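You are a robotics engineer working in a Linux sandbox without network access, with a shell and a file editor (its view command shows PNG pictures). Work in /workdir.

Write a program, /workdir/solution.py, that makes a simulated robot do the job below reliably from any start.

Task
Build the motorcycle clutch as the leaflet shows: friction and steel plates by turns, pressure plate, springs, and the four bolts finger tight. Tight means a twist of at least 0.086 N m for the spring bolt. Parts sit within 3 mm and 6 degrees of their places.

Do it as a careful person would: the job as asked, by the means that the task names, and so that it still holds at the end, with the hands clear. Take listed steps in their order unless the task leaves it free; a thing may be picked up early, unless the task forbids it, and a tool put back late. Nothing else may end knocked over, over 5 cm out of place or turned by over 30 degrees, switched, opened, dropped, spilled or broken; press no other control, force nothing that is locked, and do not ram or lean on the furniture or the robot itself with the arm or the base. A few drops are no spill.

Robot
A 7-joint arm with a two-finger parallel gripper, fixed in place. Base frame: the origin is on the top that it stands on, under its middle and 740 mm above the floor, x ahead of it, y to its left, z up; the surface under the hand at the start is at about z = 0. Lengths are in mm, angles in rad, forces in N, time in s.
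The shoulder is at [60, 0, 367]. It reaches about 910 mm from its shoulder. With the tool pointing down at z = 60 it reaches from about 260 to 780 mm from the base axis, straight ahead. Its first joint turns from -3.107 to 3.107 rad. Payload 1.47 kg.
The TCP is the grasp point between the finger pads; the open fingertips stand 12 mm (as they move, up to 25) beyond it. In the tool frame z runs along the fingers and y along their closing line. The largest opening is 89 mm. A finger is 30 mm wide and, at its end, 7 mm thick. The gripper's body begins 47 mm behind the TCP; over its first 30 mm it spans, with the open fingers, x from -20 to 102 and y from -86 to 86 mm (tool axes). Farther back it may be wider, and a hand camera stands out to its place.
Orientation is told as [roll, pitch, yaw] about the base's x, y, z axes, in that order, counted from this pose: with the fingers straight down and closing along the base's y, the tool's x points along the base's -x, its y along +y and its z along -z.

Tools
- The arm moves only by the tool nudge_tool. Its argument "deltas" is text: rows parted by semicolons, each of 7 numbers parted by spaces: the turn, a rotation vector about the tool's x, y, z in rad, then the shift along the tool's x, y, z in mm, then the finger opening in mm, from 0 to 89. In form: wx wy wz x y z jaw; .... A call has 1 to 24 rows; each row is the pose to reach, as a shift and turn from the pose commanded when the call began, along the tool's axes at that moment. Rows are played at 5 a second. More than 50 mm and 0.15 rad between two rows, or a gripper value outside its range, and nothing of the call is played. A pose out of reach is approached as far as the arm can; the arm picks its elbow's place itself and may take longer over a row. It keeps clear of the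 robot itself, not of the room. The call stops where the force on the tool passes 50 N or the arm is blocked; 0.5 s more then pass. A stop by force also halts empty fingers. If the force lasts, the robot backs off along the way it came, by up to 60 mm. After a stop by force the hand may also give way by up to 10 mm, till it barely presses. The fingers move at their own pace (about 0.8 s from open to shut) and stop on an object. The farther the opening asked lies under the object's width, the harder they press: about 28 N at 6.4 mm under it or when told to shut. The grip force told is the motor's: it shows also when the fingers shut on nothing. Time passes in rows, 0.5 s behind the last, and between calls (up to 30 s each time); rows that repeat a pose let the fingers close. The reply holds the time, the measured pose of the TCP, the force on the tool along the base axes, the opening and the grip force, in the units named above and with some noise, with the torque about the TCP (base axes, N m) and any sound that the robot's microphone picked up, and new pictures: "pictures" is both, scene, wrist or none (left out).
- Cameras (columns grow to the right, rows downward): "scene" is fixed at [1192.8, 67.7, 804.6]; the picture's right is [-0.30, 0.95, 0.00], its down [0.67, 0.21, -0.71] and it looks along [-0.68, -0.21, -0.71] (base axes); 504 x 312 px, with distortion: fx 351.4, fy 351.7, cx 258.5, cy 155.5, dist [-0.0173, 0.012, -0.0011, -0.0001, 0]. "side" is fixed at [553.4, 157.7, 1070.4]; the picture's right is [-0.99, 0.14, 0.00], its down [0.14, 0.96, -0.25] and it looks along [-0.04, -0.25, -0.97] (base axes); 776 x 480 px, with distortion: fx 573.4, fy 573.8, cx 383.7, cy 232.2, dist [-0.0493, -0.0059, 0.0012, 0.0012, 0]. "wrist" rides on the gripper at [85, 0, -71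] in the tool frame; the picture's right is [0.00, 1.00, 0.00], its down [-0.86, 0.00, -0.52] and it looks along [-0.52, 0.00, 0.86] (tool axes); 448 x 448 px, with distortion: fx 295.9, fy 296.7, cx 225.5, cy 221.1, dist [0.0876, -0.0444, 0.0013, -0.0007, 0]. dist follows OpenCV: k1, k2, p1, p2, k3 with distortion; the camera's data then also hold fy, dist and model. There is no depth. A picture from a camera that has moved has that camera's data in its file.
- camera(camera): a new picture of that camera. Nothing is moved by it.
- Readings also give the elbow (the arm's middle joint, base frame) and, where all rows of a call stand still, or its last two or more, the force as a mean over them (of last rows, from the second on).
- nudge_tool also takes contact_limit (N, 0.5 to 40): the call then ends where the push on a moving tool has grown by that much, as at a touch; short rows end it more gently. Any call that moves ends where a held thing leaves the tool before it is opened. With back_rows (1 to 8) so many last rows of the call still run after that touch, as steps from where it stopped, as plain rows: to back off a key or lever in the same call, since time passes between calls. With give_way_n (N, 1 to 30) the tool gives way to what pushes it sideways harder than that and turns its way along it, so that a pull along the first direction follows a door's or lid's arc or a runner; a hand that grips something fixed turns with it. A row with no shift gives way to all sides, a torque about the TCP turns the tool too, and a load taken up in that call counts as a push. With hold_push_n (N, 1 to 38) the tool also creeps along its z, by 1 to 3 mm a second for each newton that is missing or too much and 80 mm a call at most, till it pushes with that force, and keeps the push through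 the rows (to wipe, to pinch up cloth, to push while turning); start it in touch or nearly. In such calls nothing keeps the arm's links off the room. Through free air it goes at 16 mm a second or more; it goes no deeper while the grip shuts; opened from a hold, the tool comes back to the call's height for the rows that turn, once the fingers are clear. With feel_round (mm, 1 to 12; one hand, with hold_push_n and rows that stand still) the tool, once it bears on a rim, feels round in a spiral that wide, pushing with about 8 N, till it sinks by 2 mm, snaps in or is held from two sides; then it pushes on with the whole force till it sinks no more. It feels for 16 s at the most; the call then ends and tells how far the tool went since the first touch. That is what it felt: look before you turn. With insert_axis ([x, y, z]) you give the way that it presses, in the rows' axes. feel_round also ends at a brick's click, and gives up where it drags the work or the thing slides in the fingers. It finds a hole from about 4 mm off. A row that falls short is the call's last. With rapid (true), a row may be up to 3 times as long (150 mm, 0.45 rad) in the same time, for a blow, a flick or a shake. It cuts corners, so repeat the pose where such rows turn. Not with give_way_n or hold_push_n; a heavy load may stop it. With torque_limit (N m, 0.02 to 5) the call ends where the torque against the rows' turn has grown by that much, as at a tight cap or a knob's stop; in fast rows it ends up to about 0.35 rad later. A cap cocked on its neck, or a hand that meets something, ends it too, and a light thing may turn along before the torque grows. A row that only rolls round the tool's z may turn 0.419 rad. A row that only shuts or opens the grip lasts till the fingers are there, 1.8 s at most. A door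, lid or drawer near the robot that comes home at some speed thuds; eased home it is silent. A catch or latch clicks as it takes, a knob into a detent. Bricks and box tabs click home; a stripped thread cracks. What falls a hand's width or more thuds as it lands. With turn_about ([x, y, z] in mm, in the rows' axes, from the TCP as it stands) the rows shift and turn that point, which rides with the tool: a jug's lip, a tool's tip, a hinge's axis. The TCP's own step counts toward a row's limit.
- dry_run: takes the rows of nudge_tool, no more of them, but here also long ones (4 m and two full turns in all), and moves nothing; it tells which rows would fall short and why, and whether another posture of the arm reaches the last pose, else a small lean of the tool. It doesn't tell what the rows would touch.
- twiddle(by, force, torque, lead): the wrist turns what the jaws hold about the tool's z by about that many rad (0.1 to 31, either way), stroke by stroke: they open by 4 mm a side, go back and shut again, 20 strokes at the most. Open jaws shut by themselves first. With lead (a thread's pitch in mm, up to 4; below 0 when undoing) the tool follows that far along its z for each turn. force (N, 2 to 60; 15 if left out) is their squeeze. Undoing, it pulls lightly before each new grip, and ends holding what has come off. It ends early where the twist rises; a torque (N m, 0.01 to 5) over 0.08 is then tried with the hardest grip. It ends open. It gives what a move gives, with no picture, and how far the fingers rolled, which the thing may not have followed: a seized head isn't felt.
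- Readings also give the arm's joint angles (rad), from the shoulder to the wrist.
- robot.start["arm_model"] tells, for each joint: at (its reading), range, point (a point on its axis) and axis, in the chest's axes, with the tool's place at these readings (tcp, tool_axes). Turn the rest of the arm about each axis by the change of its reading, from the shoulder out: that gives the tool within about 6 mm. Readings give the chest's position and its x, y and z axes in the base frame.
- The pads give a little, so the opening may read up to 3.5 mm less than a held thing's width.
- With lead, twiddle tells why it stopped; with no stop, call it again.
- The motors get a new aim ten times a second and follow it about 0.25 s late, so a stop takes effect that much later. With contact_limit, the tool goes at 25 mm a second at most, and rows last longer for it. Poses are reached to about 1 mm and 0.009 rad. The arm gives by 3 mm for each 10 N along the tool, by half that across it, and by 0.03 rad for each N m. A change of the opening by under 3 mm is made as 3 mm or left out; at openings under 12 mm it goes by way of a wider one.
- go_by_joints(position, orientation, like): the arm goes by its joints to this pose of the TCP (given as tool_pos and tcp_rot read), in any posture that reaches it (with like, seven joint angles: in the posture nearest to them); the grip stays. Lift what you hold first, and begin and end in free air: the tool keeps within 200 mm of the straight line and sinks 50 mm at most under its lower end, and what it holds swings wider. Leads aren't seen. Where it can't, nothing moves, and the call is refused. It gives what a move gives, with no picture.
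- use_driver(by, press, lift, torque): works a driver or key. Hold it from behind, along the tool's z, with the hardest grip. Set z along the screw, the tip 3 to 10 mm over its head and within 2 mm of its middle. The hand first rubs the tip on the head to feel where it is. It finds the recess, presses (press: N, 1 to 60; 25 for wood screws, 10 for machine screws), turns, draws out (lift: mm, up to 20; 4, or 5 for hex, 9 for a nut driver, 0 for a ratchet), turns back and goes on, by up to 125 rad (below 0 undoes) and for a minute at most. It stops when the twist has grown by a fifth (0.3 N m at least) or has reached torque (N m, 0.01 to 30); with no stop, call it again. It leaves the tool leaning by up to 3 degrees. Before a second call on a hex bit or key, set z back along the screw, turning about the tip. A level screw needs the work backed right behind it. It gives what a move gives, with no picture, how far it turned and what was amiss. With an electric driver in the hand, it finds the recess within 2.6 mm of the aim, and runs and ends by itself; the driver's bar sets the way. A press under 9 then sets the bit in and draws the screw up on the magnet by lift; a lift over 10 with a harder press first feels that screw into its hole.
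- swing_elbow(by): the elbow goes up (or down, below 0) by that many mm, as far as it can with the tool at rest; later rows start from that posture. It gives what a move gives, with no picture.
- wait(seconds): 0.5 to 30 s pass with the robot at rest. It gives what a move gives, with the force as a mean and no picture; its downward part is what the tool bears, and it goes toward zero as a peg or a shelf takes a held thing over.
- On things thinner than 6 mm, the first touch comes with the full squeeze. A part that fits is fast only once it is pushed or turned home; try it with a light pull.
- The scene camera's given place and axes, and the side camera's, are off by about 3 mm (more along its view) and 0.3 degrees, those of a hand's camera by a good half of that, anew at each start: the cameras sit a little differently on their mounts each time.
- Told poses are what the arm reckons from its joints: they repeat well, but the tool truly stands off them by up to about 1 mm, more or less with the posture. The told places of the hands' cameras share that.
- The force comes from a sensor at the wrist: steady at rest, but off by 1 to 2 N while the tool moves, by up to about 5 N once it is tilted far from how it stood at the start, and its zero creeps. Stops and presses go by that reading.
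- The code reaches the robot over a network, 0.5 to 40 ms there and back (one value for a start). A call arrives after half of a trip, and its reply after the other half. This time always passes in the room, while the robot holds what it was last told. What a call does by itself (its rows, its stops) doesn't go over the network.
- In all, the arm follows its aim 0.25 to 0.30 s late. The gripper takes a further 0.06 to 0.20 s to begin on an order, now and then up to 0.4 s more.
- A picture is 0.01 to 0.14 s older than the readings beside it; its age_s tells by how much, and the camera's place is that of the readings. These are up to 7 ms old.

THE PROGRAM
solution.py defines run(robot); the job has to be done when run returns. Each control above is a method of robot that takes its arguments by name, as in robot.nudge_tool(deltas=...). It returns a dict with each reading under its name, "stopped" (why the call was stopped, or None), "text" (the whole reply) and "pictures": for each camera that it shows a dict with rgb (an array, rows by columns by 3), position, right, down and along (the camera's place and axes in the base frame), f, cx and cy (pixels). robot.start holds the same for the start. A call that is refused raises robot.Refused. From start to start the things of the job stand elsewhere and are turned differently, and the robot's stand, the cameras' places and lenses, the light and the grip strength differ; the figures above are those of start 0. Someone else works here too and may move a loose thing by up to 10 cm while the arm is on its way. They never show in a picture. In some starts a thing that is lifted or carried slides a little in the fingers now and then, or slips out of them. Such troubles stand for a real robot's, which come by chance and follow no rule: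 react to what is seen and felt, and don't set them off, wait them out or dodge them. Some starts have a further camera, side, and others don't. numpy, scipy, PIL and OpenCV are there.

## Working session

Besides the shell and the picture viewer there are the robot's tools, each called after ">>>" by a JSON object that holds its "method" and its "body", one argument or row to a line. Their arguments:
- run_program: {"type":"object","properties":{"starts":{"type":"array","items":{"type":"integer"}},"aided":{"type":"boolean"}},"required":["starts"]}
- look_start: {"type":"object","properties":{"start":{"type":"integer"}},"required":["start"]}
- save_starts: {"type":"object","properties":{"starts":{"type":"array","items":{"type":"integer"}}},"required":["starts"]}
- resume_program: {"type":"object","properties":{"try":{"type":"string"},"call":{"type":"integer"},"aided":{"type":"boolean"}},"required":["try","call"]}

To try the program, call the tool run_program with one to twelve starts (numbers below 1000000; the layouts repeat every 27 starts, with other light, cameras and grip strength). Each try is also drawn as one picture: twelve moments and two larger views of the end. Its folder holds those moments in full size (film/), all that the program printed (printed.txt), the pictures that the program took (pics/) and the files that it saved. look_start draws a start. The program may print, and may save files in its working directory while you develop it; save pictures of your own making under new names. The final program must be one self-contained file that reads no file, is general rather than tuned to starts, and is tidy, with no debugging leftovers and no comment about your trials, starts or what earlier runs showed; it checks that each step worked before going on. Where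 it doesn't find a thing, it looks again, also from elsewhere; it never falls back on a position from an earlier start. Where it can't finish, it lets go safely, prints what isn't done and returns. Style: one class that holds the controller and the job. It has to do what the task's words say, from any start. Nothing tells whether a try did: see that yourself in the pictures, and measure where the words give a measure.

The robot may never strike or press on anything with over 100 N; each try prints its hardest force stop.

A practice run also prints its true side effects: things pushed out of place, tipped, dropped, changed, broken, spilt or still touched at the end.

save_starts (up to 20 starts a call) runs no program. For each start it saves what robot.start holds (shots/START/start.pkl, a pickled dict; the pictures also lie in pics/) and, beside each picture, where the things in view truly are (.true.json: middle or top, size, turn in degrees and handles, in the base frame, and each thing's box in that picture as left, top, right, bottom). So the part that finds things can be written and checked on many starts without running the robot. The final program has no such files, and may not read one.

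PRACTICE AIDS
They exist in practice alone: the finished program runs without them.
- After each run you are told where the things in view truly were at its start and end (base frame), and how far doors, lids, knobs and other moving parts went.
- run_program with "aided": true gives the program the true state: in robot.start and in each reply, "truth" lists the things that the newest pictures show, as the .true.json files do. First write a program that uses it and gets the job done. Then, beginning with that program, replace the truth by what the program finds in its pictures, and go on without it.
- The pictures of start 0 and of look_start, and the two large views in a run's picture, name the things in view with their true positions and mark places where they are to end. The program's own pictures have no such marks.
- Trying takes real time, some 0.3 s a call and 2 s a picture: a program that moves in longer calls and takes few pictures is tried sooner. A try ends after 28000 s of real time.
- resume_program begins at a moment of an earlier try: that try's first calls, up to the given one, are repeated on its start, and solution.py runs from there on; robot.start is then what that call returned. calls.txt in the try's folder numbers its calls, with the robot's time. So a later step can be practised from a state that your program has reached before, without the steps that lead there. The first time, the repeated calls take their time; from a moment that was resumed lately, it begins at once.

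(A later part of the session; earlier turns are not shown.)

```bash
cd /workdir; wc -l src/*.py; cat src/a_geometry.py src/b_vision.py
```

```text
  288 src/a_geometry.py
  227 src/b_vision.py
  148 src/c_detect.py
   86 src/d_plan.py
  766 src/e_job.py
 1515 total
"""Builds a motorcycle clutch: plates by turns, pressure plate, springs and bolts.

Lengths are in mm and angles in rad. A pose is a 4 x 4 matrix. A thing has a kind and a
pose; its kind gives the edges by which it is seen and the solids that the hand avoids.
"""
from functools import lru_cache, partial
from itertools import product
from types import SimpleNamespace as Record

import cv2
import numpy as np
from numpy import pi
from numpy.linalg import inv, norm
from scipy import fft
from scipy.spatial.transform import Rotation

X, Y, Z = np.eye(3)


# ---------------------------------------------------------------- geometry

def frame(shift=(0, 0, 0), turn=(0, 0, 0)):
    pose = np.eye(4)
    pose[:3, :3] = cv2.Rodrigues(np.array(turn, float))[0]
    pose[:3, 3] = shift
    return pose


def spin(turn):
    return frame(turn=turn)


def carry(pose, points):
    return np.asarray(points, float) @ pose[:3, :3].T + pose[:3, 3]


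def offset(start, end):
    """Shift and turn from one pose to another, along the axes of the first."""
    step = inv(start) @ end
    return np.r_[step[:3, 3], Rotation.from_matrix(step[:3, :3]).as_rotvec()]


def moved(pose, step):
    return pose @ frame(step[:3], step[3:])


def tilt(pose):
    """Angle between a pose's z and the vertical, whichever end is up."""
    return np.arccos(min(1.0, abs(pose[2, 2])))


def place_of(part):
    return part.pose[:3, 3]


def leaning(lean, way):
    """A pose whose z leans by an angle towards a heading."""
    return spin(Z * way) @ spin(Y * lean)


def heading(vector):
    return np.arctan2(vector[1], vector[0])


def tube(inner, outer, low, high, x=0, y=0):
    return [x, y, 0, 0, inner or -1e3, outer, low, high]


def box(x0, x1, y0, y1, low, high):
    return [(x0 + x1) / 2, (y0 + y1) / 2, abs(x1 - x0) / 2, abs(y1 - y0) / 2, -1e3, 0, low, high]


def distance(points, thing):
    """Signed distance of each point from a thing's solids."""
    local = carry(inv(thing.pose), points)[..., None, :]
    x, y, half_x, half_y, inner, outer, low, high = thing.kind.solids.T

    def join(a, b):
        return np.hypot(np.maximum(a, 0), np.maximum(b, 0)) + np.minimum(np.maximum(a, b), 0)

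    radius = join(abs(local[..., 0] - x) - half_x, abs(local[..., 1] - y) - half_y)
    return join(np.maximum(radius - outer, inner - radius),
                np.maximum(local[..., 2] - high, low - local[..., 2])).min(-1)


# An edge is a row of points, each with its direction and a flag: seen only as an outline.

def arc(radius, z, count, span=(0, 2 * pi), x=0, outline=0):
    a = span[0] + (span[1] - span[0]) * (np.arange(count) + 0.5) / count
    return np.c_[x + radius * np.cos(a), radius * np.sin(a), 0 * a + z,
                 -np.sin(a), np.cos(a), 0 * a, 0 * a + outline]


def line(start, end, count, outline=0):
    way = np.subtract(end, start)
    points = start + (np.arange(count)[:, None] + 0.5) / count * way
    return np.c_[points, np.tile([*way / norm(way), outline], (count, 1))]


def around(count, *edges, first=0):
    edges = np.vstack(edges)
    turns = [spin(Z * (first + 2 * pi * k / count)) for k in range(count)]
    return np.vstack([np.c_[carry(t, edges[:, :3]), carry(t, edges[:, 3:6]), edges[:, 6]]
                      for t in turns])


def both_sides(start, end, count):
    edge = line(start, end, count)
    return np.vstack([edge, edge * [1, -1, 1, 1, -1, 1, 1]])


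def kind(name, solids, *edges, order=1, layer='colour'):
    """A kind of thing; order is the number of turns about its z in which it looks the same."""
    solids = np.array(solids, float)
    reach = solids[:, 2:4] + solids[:, 5:6]
    low, high = np.c_[solids[:, :2] - reach, solids[:, 6]].min(0), np.c_[solids[:, :2] + reach, solids[:, 7]].max(0)
    return Record(name=name, solids=solids, middle=(low + high) / 2, half=(high - low) / 2,
                  edges=np.vstack(edges) if edges else None, order=order, layer=layer)


def thing(of_kind, pose):
    return Record(kind=of_kind, pose=pose, quality=0.0)


def gaps(points, things):
    """Each point's distance from the nearest of the things; exact up to 20 mm."""
    least = np.full(points.shape[:-1], 20.0)
    for other in things:
        near = (abs(carry(inv(other.pose), points) - other.kind.middle) < other.kind.half + 20).all(-1)
        if near.any():
            least[near] = np.minimum(least[near], distance(points[near], other))
    return least


# ---------------------------------------------------------------- the parts

BOARD, POST_TOP = 6, 97
BOLT_LEAN = 1.94  # a loose bolt lies on its flange and its head, with the thread pointing a little up
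POSTS = [27 * np.array([np.cos(a), np.sin(a), 0]) for a in pi / 4 + pi / 2 * np.arange(4)]

BASKET = kind(
    'basket',
    [box(-70, 70, -70, 70, 0, 8), tube(0, 75, 0, 38), tube(57.5, 63.6, 0, 73.7), tube(0, 41, 0, 70)]
    + [tube(0, 5.2, 0, POST_TOP, *post[:2]) for post in POSTS],
    around(8, arc(63.6, 73.7, 6, (0.19, 0.6)), arc(60, 73.7, 6, (0.19, 0.6)),
           both_sides([60, 10.1, 73.7], [62, 10.1, 73.7], 1)),
    around(4, arc(3, POST_TOP + 0.2, 10, x=27), first=pi / 4),
    around(6, line([9.1, -4.2, 71.3], [9.1, 4.2, 71.3], 4)), order=2)
FRICTION = kind(
    'friction plate', [tube(44.4, 56.3, -1.5, 1.5)],
    around(24, *(arc(radius, 1.5, 2, (0.05, 0.21)) for radius in (44.6, 56)),
           both_sides([49, 0.9, 1.5], [52, 0.9, 1.5], 1)),
    around(8, line([62.7, -5, 1.2], [62.7, 5, 1.2], 3),
           both_sides([57.5, 6, 1.2], [62, 6, 1.2], 3)), order=8)
STEEL = kind(
    'steel plate', [tube(42.5, 56.3, -1, 1)],
    arc(56.3, 1, 64),
    around(8, arc(42.5, 1, 6, (0.14, 0.645)), line([39.2, -2.7, 1], [39.2, 2.7, 1], 3),
           both_sides([39.7, 3.5, 1], [41.7, 3.5, 1], 2)), order=8)
PRESSURE = kind(
    'pressure plate', [tube(0, 55.95, -9.1, -2.1), tube(0, 52.95, -4, 0), tube(0, 9.8, 0, 14.1)],
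    arc(53, 0, 40), arc(56, -2.1, 40), arc(56, -9.1, 40), arc(9.8, 14.1, 16), arc(5.8, 14.1, 16),
    around(4, arc(5.6, 0, 16, x=27), first=pi / 4), order=4)
SPRING = kind(
    'spring', [tube(0, 8.1, -10.5, 10.5)],
    around(36, line([8.1, 0, -9.5], [8.1, 0, 9.5], 6, outline=1)),
    arc(7.8, 10.4, 24, outline=1), arc(7.8, -10.4, 24, outline=1), layer='blue')
BOLT = kind(
    'bolt', [tube(0, 2.8, -10.6, 0), tube(0, 9.4, 0, 2), tube(0, 6, 2, 11)],
    around(6, line([6, -3, 11], [6, 3, 11], 3), line([6, 3.5, 3], [6, 3.5, 10], 3)),
    arc(9.4, 2, 24), arc(9.4, 0, 24, outline=1), arc(2.8, -10.6, 8, outline=1),
    around(12, line([2.8, 0, -10], [2.8, 0, -1], 4, outline=1)), order=6)
STAND = kind('stand', [box(-160, 140, -125, 205, 70, 100), tube(0, 75, 100, 430, x=60),
                       tube(0, 45, 100, 900, -100, 170)])
GROUND = kind('bench and boards', [box(-900, 900, -900, 900, -40, 0), box(-100, 100, 122, 210, 0, BOARD),
                                   box(108, 417, -90, 210, 0, BOARD), box(-417, -108, -90, 210, 0, BOARD)])
RACKS = kind('rails, bar and pegs',
             [box(x - 60, x + 60, y - 3, y + 3, 0, 16) for x in (-340, -185, 185, 340) for y in (-50, 10, 110, 170)]
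             + [box(-100, 100, 175, 210, 0, 14)] + [tube(0, 3.5, 0, 16, x, 144) for x in (-75, -25, 25, 75)])
LEAFLET = kind('leaflet and the wall behind it', [box(-900, 900, -900, -460, 0, 1200)]
               + [box(-330, 330, -460, -108 - z / 4, z, z + 40) for z in range(0, 280, 40)])
RINGS, SMALL = (FRICTION, STEEL), (SPRING, BOLT)
PLATES = (FRICTION, STEEL, PRESSURE)


# ---------------------------------------------------------------- the hand

CAMERA = np.array([85, 0, -71])
GAZE = np.array([-0.519, 0, 0.855])


def fingertip(opening):
    """How far the fingertips stand beyond the TCP."""
    return np.interp(opening, [0, 12, 30, 50, 70, 89], [24.3, 25.1, 25, 22.8, 18.8, 12.2])


def finger_boxes(opening):
    tip, gap = fingertip(opening), opening / 2
    return [(-half, half, side * (gap + inner), side * (gap + outer), tip - back, tip - front)
            for half, inner, outer, back, front in
            [(15, 0, 7, 13, 0), (15, 0, 12.5, 38, 13), (15, 2, 24, 58, 38), (7, 12, 44, 90, 48)]
            for side in (1, -1)]


@lru_cache(None)
def hand_points(opening):
    """Points on the surface of the fingers, the gripper's body, its camera and the wrist."""
    body = [(-24, 32, -54, 54, -150, -45), (30, 85, -6, 6, -128, -88),
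            (76, 112, -15, 15, -100, -64), (-39, 39, -39, 39, -290, -120)]
    points = []
    for limits, pitch in zip(finger_boxes(opening) + body, [4, 4, 7, 7, 11, 11, 15, 15, 15, 20, 12, 30]):
        axes = [np.linspace(a, b, int(abs(b - a) / pitch) + 2) for a, b in np.reshape(limits, (3, 2))]
        points += [p for p in product(*axes) if any(v in (a[0], a[-1]) for v, a in zip(p, axes))]
    return np.array(points)


def outline(opening, held=None):
    """The hand's points, with those of the part that it holds."""
    points = hand_points(round(opening))
    return np.vstack([points, carry(held.pose, held.kind.edges[::3, :3])]) if held else points


def grasp_pose(point, closing, up, lean, shift, depth, opening):
    """The hand with a point between its pads: depth from their tips and shift from their middle."""
    pose = frame(point)
    pose[:3, :3] = np.c_[np.cross(up, closing), closing, -up]
    return pose @ spin(lean) @ frame([-shift, 0, depth - fingertip(opening)])


def view_pose(target, range_, yaw, lean):
    """The hand with its camera aimed at a target; at a lean of 0.55 it looks straight down."""
    pose = spin(Z * yaw) @ spin(Y * (lean + pi))
    return frame(target - carry(pose, CAMERA + GAZE * range_)) @ pose


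# ---------------------------------------------------------------- the arm

def make_arm(start):
    model, chest = start['arm_model'], np.array(start['chest position'], float)
    left, _, right = np.linalg.svd(np.transpose(model['tool_axes']))
    tool = frame(model['tcp'] + chest)
    tool[:3, :3] = left @ right
    axes = np.array(model['axis'])
    return Record(at=np.array(model['at']), points=model['point'] + chest, tool=tool,
                  axes=axes / norm(axes, axis=1, keepdims=True), limits=np.transpose(model['range']))


def arm_pose(arm, angles):
    """The hand's pose, and each joint's place and axis."""
    pose, points, axes = np.eye(4), [], []
    for point, axis, change in zip(arm.points, arm.axes, angles - arm.at):
        points.append(carry(pose, point))
        axes.append(pose[:3, :3] @ axis)
        step = spin(axis * change)
        step[:3, 3] = point - step[:3, :3] @ point
        pose = pose @ step
    return pose @ arm.tool, np.array(points), np.array(axes)


def arm_angles(arm, goal):
    """Joint angles for a pose, elbow up and as near to a plane as can be; None if out of reach."""
    wrist = goal[:3, 3] - goal[:3, 2] * 247 - arm.points[0]
    if norm(wrist) > 725:
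        return None
    rest = np.array([heading(wrist), 0.3, 0, 2, 0, 0.8, heading(wrist) - heading(goal[:3, 1]) - pi / 2])
    low, high = arm.limits + [[0.08], [-0.08]]
    low[3], low[6], high[6] = 0.55, -np.inf, np.inf
    angles = rest
    for pull in (3e-3, 1e-6):
        pulls = pull * np.array([0.5, 0, 1, 0, 0.5, 0, 0])
        for _ in range(25):
            pose, points, axes = arm_pose(arm, angles)
            error = np.r_[(goal - pose)[:3, 3] / 300, cv2.Rodrigues(goal[:3, :3] @ pose[:3, :3].T)[0].ravel()]
            slopes = np.c_[np.cross(axes, pose[:3, 3] - points) / 300, axes]
            stiff = 1e-3 + 10 * ((angles <= low) | (angles >= high))
            step = np.linalg.solve(slopes @ slopes.T + np.diag(pulls + stiff), slopes @ error + pulls * (rest - angles))
            angles = np.clip(angles + step * min(1, 0.4 / abs(step).max()), low, high)
            if abs(step).max() < 3e-3:
                break
    angles[6] = (angles[6] + pi) % (2 * pi) - pi
    return angles if norm(error) < 3e-3 and all(abs(angles[[2, 4, 6]]) < [1, 2, 2.95]) else None


def arm_strain(angles):
    """A cost for postures that are twisted or near a joint's limit."""
    excess = [abs(angles[2]) - 0.2, abs(angles[4]) / 2 - 0.4, abs(angles[6]) - 2.4,
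              0.9 - angles[3], 3 * (angles[3] - 2.9), 2 * (-1.35 - angles[5])]
    return 8 * np.maximum(excess, 0).sum()


# ---------------------------------------------------------------- pictures

FAINT = 4.0
MOUNT_SLACK = np.array([1.1, 1.1, 2, 0.0018, 0.0018, 0.0018])


def project(view, points):
    local = (np.asarray(points, float) - view.pose[:3, 3]) @ view.pose[:3, :3]
    depth = np.maximum(local[..., 2], 1)
    x, y = np.clip(local[..., 0] / depth, -1.2, 1.2), np.clip(local[..., 1] / depth, -1.2, 1.2)
    k1, k2, p1, p2, k3 = view.lens
    r2 = x * x + y * y
    gain = 1 + r2 * (k1 + r2 * (k2 + r2 * k3))
    return np.stack([x * gain + 2 * p1 * x * y + p2 * (r2 + 2 * x * x),
                     y * gain + 2 * p2 * x * y + p1 * (r2 + 2 * y * y)], -1) * view.focal + view.centre


def sample(image, pixels):
    flat = np.float32(pixels).reshape(-1, pixels.shape[-2], 2)
    values = cv2.remap(image, flat, None, cv2.INTER_LINEAR)
    return values.reshape(pixels.shape[:-1] + image.shape[2:])


def blur(image, width):
    return cv2.GaussianBlur(image, (0, 0), width)


def disc(radius):
    return cv2.getStructuringElement(cv2.MORPH_ELLIPSE, (2 * radius + 1,) * 2)


def unit_slopes(image):
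    """Each channel's slopes, scaled so that together they are near 1 on any clear edge."""
    slopes = np.array([cv2.Sobel(image, -1, *order, scale=1 / 8).reshape(*image.shape[:2], -1)
                       for order in ((1, 0), (0, 1))])
    return slopes / np.sqrt((slopes ** 2).sum((0, 3), keepdims=True) + FAINT ** 2)


def edge_field(image):
    """Each pixel's edge direction as a doubled angle."""
    dx, dy = unit_slopes(image)
    return blur(np.dstack([(dx * dx - dy * dy).sum(2), 2 * (dx * dy).sum(2)]), 1.0)


def make_view(picture, hand, opening, mount, white):
    """A picture with its camera, and with a mask of what the fingers leave in sight."""
    left, _, right = np.linalg.svd(np.c_[picture['right'], picture['down'], picture['along']])
    told = frame(picture['position'])
    told[:3, :3] = left @ right
    rgb = blur(np.float32(picture['rgb'] / white), 0.7)
    blueness = np.sqrt(rgb[..., 2]) - np.sqrt(rgb[..., 1])
    blueness = blur(cv2.morphologyEx(np.clip(blueness, -0.7, 2.6), cv2.MORPH_CLOSE, disc(4)), 0.7)
    blue = np.clip((rgb[..., 2] / (rgb[..., 1] + 5) - 1.35) * 4, 0, 1)
    hue = np.log(rgb + 8) @ np.float32([[-4, 3.3], [8, 0], [-4, -3.3]]) - np.float32([0, 0.33])
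    dark = np.clip((125 - rgb.mean(2)) / 50, 0, 1) * np.exp(-(hue ** 2).sum(2))
    wood = np.float32((rgb[..., 0] > rgb[..., 1]) & (rgb[..., 1] > 1.28 * rgb[..., 2]))
    warm = np.float32(rgb[..., 0] > 1.22 * rgb[..., 2])
    view = Record(told=told, pose=moved(told, mount), hand=hand, rgb=rgb,
                  focal=np.array([picture['f'], picture.get('fy', picture['f'])]),
                  centre=np.array([picture['cx'], picture['cy']]),
                  lens=picture.get('dist', np.zeros(5)),
                  tints={'spring': blue, 'bolt': dark, 'wood': wood, 'friction plate': warm,
                         'steel plate': 1 - warm, 'pressure plate': 1 - warm},
                  layers={'colour': np.sqrt(rgb) @ np.float32([[8, 36, 0], [8, -36, 16], [8, 0, -16]]),
                          'blue': 25 * blueness})
    view.fields = {name: edge_field(image) for name, image in view.layers.items()}
    free = np.ones(rgb.shape[:2], np.uint8)
    for limits in finger_boxes(opening):
        corners = project(view, carry(hand, list(product(*np.reshape(limits, (3, 2))))))
        cv2.fillConvexPoly(free, cv2.convexHull(np.int32(corners.round())), 0)
    view.free = np.float32(cv2.erode(free, disc(3), borderValue=0))
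    return view


def hidden(view, points, others):
    """Which points lie behind other things."""
    rays = points[:, None] + towards(view, points)[:, None] * np.arange(3, 140, 3.0)[:, None]
    return gaps(rays, others).min(1) < 0


def in_sight(view, points, others=()):
    return (sample(view.free, project(view, points)) > 0.99) & ~hidden(view, points, others)


def towards(view, points):
    way = view.pose[:3, 3] - points
    return way / norm(way, axis=-1, keepdims=True)


def visible_edges(part, view, others):
    edges = part.kind.edges
    points = carry(part.pose, edges[:, :3])
    steps = np.array([-9, -6, -4, -2.5, -1.2, 1.2, 2.5, 4, 6, 9, 12, 16])
    inside = distance(points[:, None] + towards(view, points)[:, None] * steps[:, None], part) < -0.12
    covered = (inside & ((steps > 0) | (edges[:, 6:] > 0))).any(1)
    return edges[~covered & in_sight(view, points, others)]


def edge_pixels(view, pose, edges):
    """Where edge points fall in a picture, and the normals there, for one pose or a stack."""
    turn, shift = np.swapaxes(pose[..., :3, :3], -1, -2), pose[..., None, :3, 3]
    pixels = project(view, edges[:, :3] @ turn + shift)
    along = project(view, (edges[:, :3] + 0.2 * edges[:, 3:6]) @ turn + shift) - pixels
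    return pixels, along[..., ::-1] * [1, -1] / (norm(along, axis=-1, keepdims=True) + 1e-9)


def agreement(field, pixels, normals):
    x, y = normals[..., 0], normals[..., 1]
    values = sample(field, pixels)
    return values[..., 0] * (x * x - y * y) + values[..., 1] * 2 * x * y


def nearest_edges(image, pixels, normals, reach):
    """Looks along each normal for an edge; gives its place and a weight."""
    steps = np.arange(-reach - 1, reach + 1.01, 0.5)
    across = pixels[:, None] + normals[:, None] * steps[:, None]
    along = (normals[:, ::-1] * [1, -1])[:, None]
    profile = sum(sample(image, across + k * along) for k in (-1, 0, 1)) / 3
    profile = profile.reshape(len(pixels), len(steps), -1)
    slope, steps = norm(profile[:, 2:] - profile[:, :-2], axis=2), steps[2:-2]
    before, at, after = slope[:, :-2], slope[:, 1:-1], slope[:, 2:]
    peaks = (at >= before) * (at > after) * at
    best = np.arange(len(pixels)), np.argmax(peaks * np.exp(-(steps / reach) ** 2), axis=1)
    between = 0.25 * (before - after)[best] / np.minimum((before - 2 * at + after)[best], -1e-6)
    shift = steps[best[1]] + np.clip(between, -0.5, 0.5)
    return pixels + normals * shift[:, None], np.clip((peaks[best] - 2) / 8, 0, 1)


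def sightings(part, views, others):
    """The views that show a part, each with the edges in sight; a plate seen edge on does not count."""
    found = [(view, visible_edges(part, view, others)) for view in views
             if part.kind not in PLATES or abs(towards(view, place_of(part)) @ part.pose[:3, 2]) > 0.33]
    return [(view, edges) for view, edges in found if len(edges) >= 10]


def quality(part, seen, poses):
    """How well the pictures bear out each pose: 0 for clutter, near 1 for a clear match."""
    total = sum(agreement(view.fields[part.kind.layer], *edge_pixels(view, poses, edges)).sum(-1)
                for view, edges in seen)
    return total / (sum(len(edges) for _, edges in seen) + 30)


def solve(misfit, values, scale, rounds):
    """Robust least squares, with a unit spring that draws each value to zero."""
    unit = np.eye(len(values))
    for _ in range(rounds):
        errors = misfit(values)
        slopes = np.array([misfit(values + 1e-3 * axis) - errors for axis in unit]) * 1e3
        weighted = slopes / (1 + (errors / scale) ** 2)
        values = values - np.linalg.solve(weighted @ slopes.T + unit, weighted @ errors + values)
    return values


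def match_edges(part, seen, reach):
    matches = []
    for view, edges in seen:
        pixels, normals = edge_pixels(view, part.pose, edges)
        targets, weights = nearest_edges(view.layers[part.kind.layer], pixels, normals, reach)
        matches.append((view, edges[:, :3], targets, normals * weights[:, None]))
    return matches


def edge_errors(pose, matches):
    return np.concatenate([((project(view, carry(pose, points)) - targets) * normals).sum(1)
                           for view, points, targets, normals in matches])


def refine(part, views, slack, others=()):
    """Fits a pose to the edges near it; slack is the doubt in each of its shifts and turns."""
    start, step = part.pose, np.zeros(6)
    seen = sightings(part, views, others)
    part = thing(part.kind, start)
    for reach in (3, 2, 1.5, 1.5) if seen else ():
        matches = match_edges(part, seen, reach)
        step = solve(lambda v: edge_errors(moved(start, v * slack), matches), step, 0.6, 3)
        part.pose = moved(start, step * slack)
    part.quality = quality(part, seen, part.pose)
    return part


def search(part, views, slack, others=(), count=400):
    """The pose within about slack of the given one that the pictures bear out best."""
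    seen, chance = sightings(part, views, others), np.random.default_rng(0)
    if not seen:
        return thing(part.kind, part.pose)
    steps = np.zeros((1, 6))
    for spread in (1, 0.4, 0.2, 0.1):
        noise = chance.uniform(-spread, spread, (count, 6)) * slack
        steps = np.vstack([steps, steps[np.arange(count) % len(steps)] + noise])
        poses = np.tile(np.eye(4), (len(steps), 1, 1))
        poses[:, :3, :3], poses[:, :3, 3] = Rotation.from_rotvec(steps[:, 3:]).as_matrix(), steps[:, :3]
        scores = quality(part, seen, part.pose @ poses)
        best = np.argsort(-scores)[:12]
        steps = steps[best]
    found = thing(part.kind, moved(part.pose, steps[0]))
    found.quality = scores[best[0]]
    return found


def track(part, view, slack, others=()):
    """Follows a part that is most likely where it was, but may have moved by up to slack."""
    close = np.array([0.7, 0.7, 0.7, 0.012, 0.012, 0.02])
    still, shifted = (refine(guess, [view], close, others)
                      for guess in (part, search(part, [view], slack, others)))
    found = shifted if shifted.quality > still.quality + 0.06 else still
    if part.kind in SMALL:
        found.pose = at_range_of(part.pose, found.pose, towards(view, place_of(part)))
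    return found


def at_range_of(known, seen, sight):
    """A pose as seen, moved to a known one's range: one view tells little about that."""
    return frame(sight * (sight @ (known - seen)[:3, 3])) @ seen


def is_borne_out(part, views, others):
    """Whether every view that shows a part's place has the part's edges and its colour there."""
    face = arc(50, 0, 48) if part.kind in PLATES else 0.8 * part.kind.edges
    points, verdicts = carry(part.pose, face[:, :3]), []
    for view, edges in sightings(part, views, others):
        seen = in_sight(view, points, others)
        if seen.mean() > 0.15:
            share = sample(view.tints[part.kind.name], project(view, points))[seen].mean()
            verdicts.append(share > 0.3 and quality(part, [(view, edges)], part.pose) > 0.14)
    return any(verdicts) and all(verdicts)
```

```bash
cd /workdir; cat src/c_detect.py src/d_plan.py
```

```text
# ---------------------------------------------------------------- finding things

ATTITUDES = [leaning(lean, 2 * pi * k / count) for lean, count in
             ((0, 1), (0.2, 6), (0.4, 12), (0.57, 16), (0.72, 20), (0.87, 22), (1.02, 24)) for k in range(count)]
LYING = np.array([2, 2, 2, 0.03, 0.03, 0.03])


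def from_above(view, z, pitch, spread=1.0):
    """A grid of points on the plane at height z, and the pixel that shows each."""
    eye, gaze = view.pose[:3, 3], view.pose[:3, 2]
    depth = min((z - eye[2]) / min(gaze[2], -0.3), 700)
    count = fft.next_fast_len(int(2 * depth * spread / pitch))
    steps = pitch * (np.arange(count) - count / 2)
    x, y = np.meshgrid(*((eye + gaze * depth)[:2, None] + steps))
    grid = np.dstack([x, y, 0 * x + z])
    return grid, project(view, grid)


def peaks(view, score, grid, least, radius, others):
    """The cells with the best few tops of a score that no other thing hides."""
    cells = np.argwhere((score > least) & (score >= cv2.dilate(score, np.ones((2 * radius + 1,) * 2))))
    cells = cells[np.argsort(-score[tuple(cells.T)])]
    return [tuple(cell) for cell in cells[~hidden(view, grid[tuple(cells.T)], others)][:8]]


def round_spots(view, z, shapes, others=(), askew=False):
    """Poses of what looks round at about that height; a shape is a circle's radius or a band's two."""
    attitudes, pitch, spread, least = (ATTITUDES, 2, 0.5, 0.33) if askew else (ATTITUDES[:1], 1.5, 1, 0.45)
    attitudes = [pose for pose in attitudes if pose[:3, 2] @ view.pose[:3, 2] < -0.35]
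    grid, pixels = from_above(view, z, pitch, spread)
    dx, dy = unit_slopes(blur(sample(view.layers['colour'], pixels), 1)) * sample(view.free, pixels)[..., None]
    spectrum = fft.fft2(dx + 1j * dy, axes=(0, 1))
    steps, sight = fft.fftfreq(len(grid)) * len(grid) * pitch, grid.mean((0, 1)) - view.pose[:3, 3]
    rays = sight + np.dstack(np.meshgrid(steps, steps, 0))
    scores = np.zeros((len(attitudes), *grid.shape[:2]), np.float32)
    for score, attitude in zip(scores, attitudes):
        axis = attitude[:3, 2]
        span = norm(rays * (sight @ axis / np.minimum(rays @ axis, -1))[..., None] - sight, axis=2)
        outward = np.exp(1j * np.arctan2(*np.gradient(span)))
        for radii in shapes:
            weight = sum((-1) ** k * np.exp(-((span - radius) / 2) ** 2) for k, radius in enumerate(radii))
            kernel = fft.fft2(np.complex64(weight * outward / abs(weight).sum())).conj()
            score += norm(fft.ifft2(spectrum * kernel[..., None], axes=(0, 1)).real, axis=2)
    poses = []
    for cell in peaks(view, scores.max(0), grid, least, 5 if askew else 14, others):
        aside = np.cross(towards(view, grid[cell]), sight / norm(sight))
        poses.append(frame(grid[cell], aside * askew) @ attitudes[scores[:, cell[0], cell[1]].argmax()])
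    return poses


def best_of(parts):
    return max(parts, key=lambda part: part.quality, default=None)


def find_basket(view):
    """The likeliest basket in a picture, taken to stand on the bench."""
    found = []
    for pose in round_spots(view, 72, [[10], [64]]):
        start = search(thing(BASKET, frame(-72 * Z) @ pose), [view], [3, 3, 0, 0, 0, pi / 8])
        found += [refine(thing(BASKET, start.pose @ spin(Z * k * pi / 4)), [view], [2, 2, 0, 0, 0, 0.05])
                  for k in range(4)]
    return best_of(found)


def find_front(view, basket):
    """The basket's pose, turned so that y points to the bench's front: the boards lie that way."""
    grid = np.array(list(product(range(-400, 401, 10), range(-200, 201, 10), [BOARD])), float)
    expected = (abs(grid[:, 0]) > 115) * (grid[:, 1] > -90) - 2.0 * (grid[:, 1] < -120)
    wood = (view.tints['wood'] - 0.3) * view.free
    return max((basket.pose @ spin(Z * k * pi / 2) for k in range(4)),
               key=lambda pose: sample(wood, project(view, carry(pose, grid))) @ expected)


def calibrate(basket, views):
    """Fits the basket and the wrist camera's true mount to views from all round."""
    slack = np.array([6, 6, 0.1, 0, 0, 0.02])
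    fits = [refine(search(basket, [view], slack), [view], slack) for view in views]

    def adopt(values):
        for view in views:
            view.pose = moved(view.told, values[6:] * MOUNT_SLACK)
        return moved(basket.pose, values[:6] * slack)

    values = np.zeros(12)
    for reach in (2, 2, 2, 1.5, 1.5):
        matches = [match for fit, view in zip(fits, views)
                   for match in match_edges(fit, sightings(fit, [view], ()), reach)]
        values = solve(lambda v: edge_errors(adopt(v), matches), values, reach / 3, 5)
        fits = [thing(BASKET, adopt(values))] * len(views)
    return refine(fits[0], views, slack), values[6:] * MOUNT_SLACK


def find_plates(views, kinds, z, others):
    """Plates that lie flat at about that height, each as the kind that fits it best."""
    found = []
    for pose in (pose for view in views for pose in round_spots(view, z, [[44], [56]], others)):
        if all(norm(pose[:3, 3] - place_of(part)) > 25 for part in found):
            guesses = [search(thing(of_kind, pose), views, [3, 3, 3, 0.04, 0.04, pi / of_kind.order], others)
                       for of_kind in kinds]
            found.append(best_of(refine(guess, views, LYING, others) for guess in guesses))
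    return found


def find_askew(views, of_kind, z, others):
    """Plates of a kind that may lean on something, with their middles at about that height."""
    slack, found = np.array([5, 5, 5, 0.15, 0.15, pi / of_kind.order]), []
    for view in views:
        for pose in round_spots(view, z, [[44, 56] if of_kind in RINGS else [55]], askew=True)[:5]:
            sight = towards(view, pose[:3, 3])
            part = best_of(search(thing(of_kind, frame(sight * step) @ pose), views, slack, others, 200)
                           for step in range(-24, 25, 8))
            part = search(part, views, slack * [0.6, 0.6, 0.6, 0.5, 0.5, 1], others)
            found.append(refine(part, views, LYING, others))
    return found


def tinted_spots(view, of_kind, z, others):
    """Middles of small blots in a spring's or a bolt's colour."""
    grid, pixels = from_above(view, z, 1.0)
    tint = sample(view.tints[of_kind.name] * view.free, pixels)
    return [grid[cell] for cell in peaks(view, blur(tint, 5) - blur(tint, 12), grid, 0.17, 8, others)]


def fit_small(of_kind, spot, views, others):
    """The spring or bolt near a spot: standing, leaning or lying."""
    if of_kind is SPRING:
        attitudes = [(0, 0), *product([0.6], np.arange(4) / 2), *product([pi / 2], np.arange(6) / 6)]
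    else:
        attitudes = [(0, 0), (pi, 0), *product([0.5], np.arange(6) / 3), *product([BOLT_LEAN], np.arange(12) / 6)]
    slack = np.array([6, 6, 6, 0.3, 0.3, pi / 6 * (of_kind is BOLT)])
    guesses = [search(thing(of_kind, frame(spot - 2 * Z) @ leaning(lean, pi * way)), views, slack, others, 250)
               for lean, way in attitudes]
    guesses.sort(key=lambda guess: -guess.quality)
    return best_of(refine(search(guess, views, slack / 2, others), views, slack / 2, others)
                   for guess in guesses[:4])


def find_small(views, kinds, spot, reach, others):
    """Springs or bolts within reach of a spot and at about its height."""
    found = []
    for of_kind, view in product(kinds, views):
        for blot in tinted_spots(view, of_kind, spot[2], others):
            clear = [part for part in found if part.quality > 0.35]
            if norm(blot - spot) < reach and gaps(blot[None], clear)[0] > 3:
                found.append(fit_small(of_kind, blot, views, others))
    return found


# ---------------------------------------------------------------- ways to hold a part

def both_ways(*values):
    return [0, *values, *np.negative(values)]


def grasp(part, cost, point, closing, up, lean, shift, depths, width):
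    """One way to take a part; depths are the least and the best depth of the point in the pads."""
    return Record(cost=cost, least=depths[0], depth=depths[1], width=width, opening=width + 6,
                  pose=grasp_pose(carry(part.pose, point), closing, up, lean, shift, depths[1], width))


def ring_grasps(ring):
    """Pinches of the rim, across a tab or a tooth."""
    radius, width = (52.2, 21) if ring.kind is FRICTION else (47.7, 17)
    up = ring.pose[:3, 2] * np.sign(ring.pose[2, 2])
    leans = list(product(np.arange(-7, 8) / 20, both_ways(0.06, 0.12)))
    if tilt(ring.pose) > 0.15:
        leans += product(both_ways(0.15, 0.3, 0.45), both_ways(0.3, 0.45, 0.6, 0.75, 0.9))
    for k, side, (roll, pitch) in product(range(8), (1, -1), leans):
        way = carry(spin(Z * k * pi / 4), X)
        rise = width / 2 * abs(roll) + 10 * abs(pitch)
        yield grasp(ring, 30 * abs(roll) + 40 * abs(pitch), radius * way, side * ring.pose[:3, :3] @ way, up,
                    [roll, pitch, 0], 0, (rise + 0.5, rise + 4), width)


def boss_grasps(plate):
    """Grips of the pressure plate's boss."""
    for k, pitch in product(range(16), both_ways(0.15, 0.3, 0.45, 0.6, 0.7)):
        shift = -12 * pitch
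        height = 1.5 + (15 - abs(shift)) * np.sin(abs(pitch))
        yield grasp(plate, 10 * abs(pitch), height * Z, plate.pose[:3, :3] @ carry(spin(Z * k * pi / 8), Y),
                    plate.pose[:3, 2], Y * pitch, shift, (-1, 0), 22)


def standing_grasps(part):
    """Grips of a spring's upper coils or a bolt's head."""
    axis = part.pose[:3, 2] * np.sign(part.pose[2, 2])
    top = 11 * Z * np.sign(part.pose[2, 2])
    pitches = both_ways(0.15, 0.3, 0.45) if part.kind is SPRING else both_ways(0.2)
    for k, pitch, shift in product(range(24), pitches, both_ways(6, 11)):
        closing = part.pose[:3, :3] @ carry(spin(Z * k * pi / 12), X)
        cost = 15 * abs(pitch) + abs(shift) / 2
        if part.kind is SPRING:
            yield grasp(part, cost, top, closing, axis, Y * pitch, shift, (5, 10), 17)
        elif k % 2 == 0:
            yield grasp(part, cost + k % 4, top, closing, axis, Y * pitch, shift, (4, 7 - 6 * abs(pitch)), 14)


def lying_grasps(part):
    """Grips across a lying spring's coils, or across the flange of a bolt that lies or is upside down."""
    across = np.cross(part.pose[:3, 2], Z)
    closings = [across, -across] if norm(across) > 0.3 else [carry(spin(Z * k * pi / 4), X) for k in range(8)]
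    point, width = (0 * Z, 17) if part.kind is SPRING else (Z, 19)
    for closing, roll, pitch, shift in product(closings, both_ways(0.2), np.arange(-13, 14) / 10, both_ways(5, 9)):
        yield grasp(part, 2 * abs(pitch) + abs(shift) / 9 + 30 * abs(roll), point,
                    closing / norm(closing), Z, [roll, pitch, 0], shift, (1.5, 6), width)


def end_grasps(spring):
    """Grips of a lying spring by its ends, good only for moving it."""
    for side, pitch, shift in product((1, -1), both_ways(0.2, 0.4), both_ways(4, 8)):
        yield grasp(spring, 8 + 10 * abs(pitch) + abs(shift) / 4, 0 * Z, side * spring.pose[:3, 2], Z,
                    Y * pitch, shift, (1.5, 6), 22)


def grasps(part):
    if part.kind in PLATES:
        return list(ring_grasps(part) if part.kind in RINGS else boss_grasps(part))
    if (abs(part.pose[2, 2]) if part.kind is SPRING else part.pose[2, 2]) > 0.75:
        return list(standing_grasps(part))
    return [*lying_grasps(part), *(end_grasps(part) if part.kind is SPRING else ())]


def cheapest(options, surcharge):
    """The option with the least cost and surcharge; dear ones are not even looked at."""
    best, least = None, np.inf
    for option in sorted(options, key=lambda option: option.cost):
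        if option.cost + 1 > least:
            break
        total = option.cost + surcharge(option, least - option.cost)
        if total < least:
            best, least, option.total = option, total, total
    return best
```

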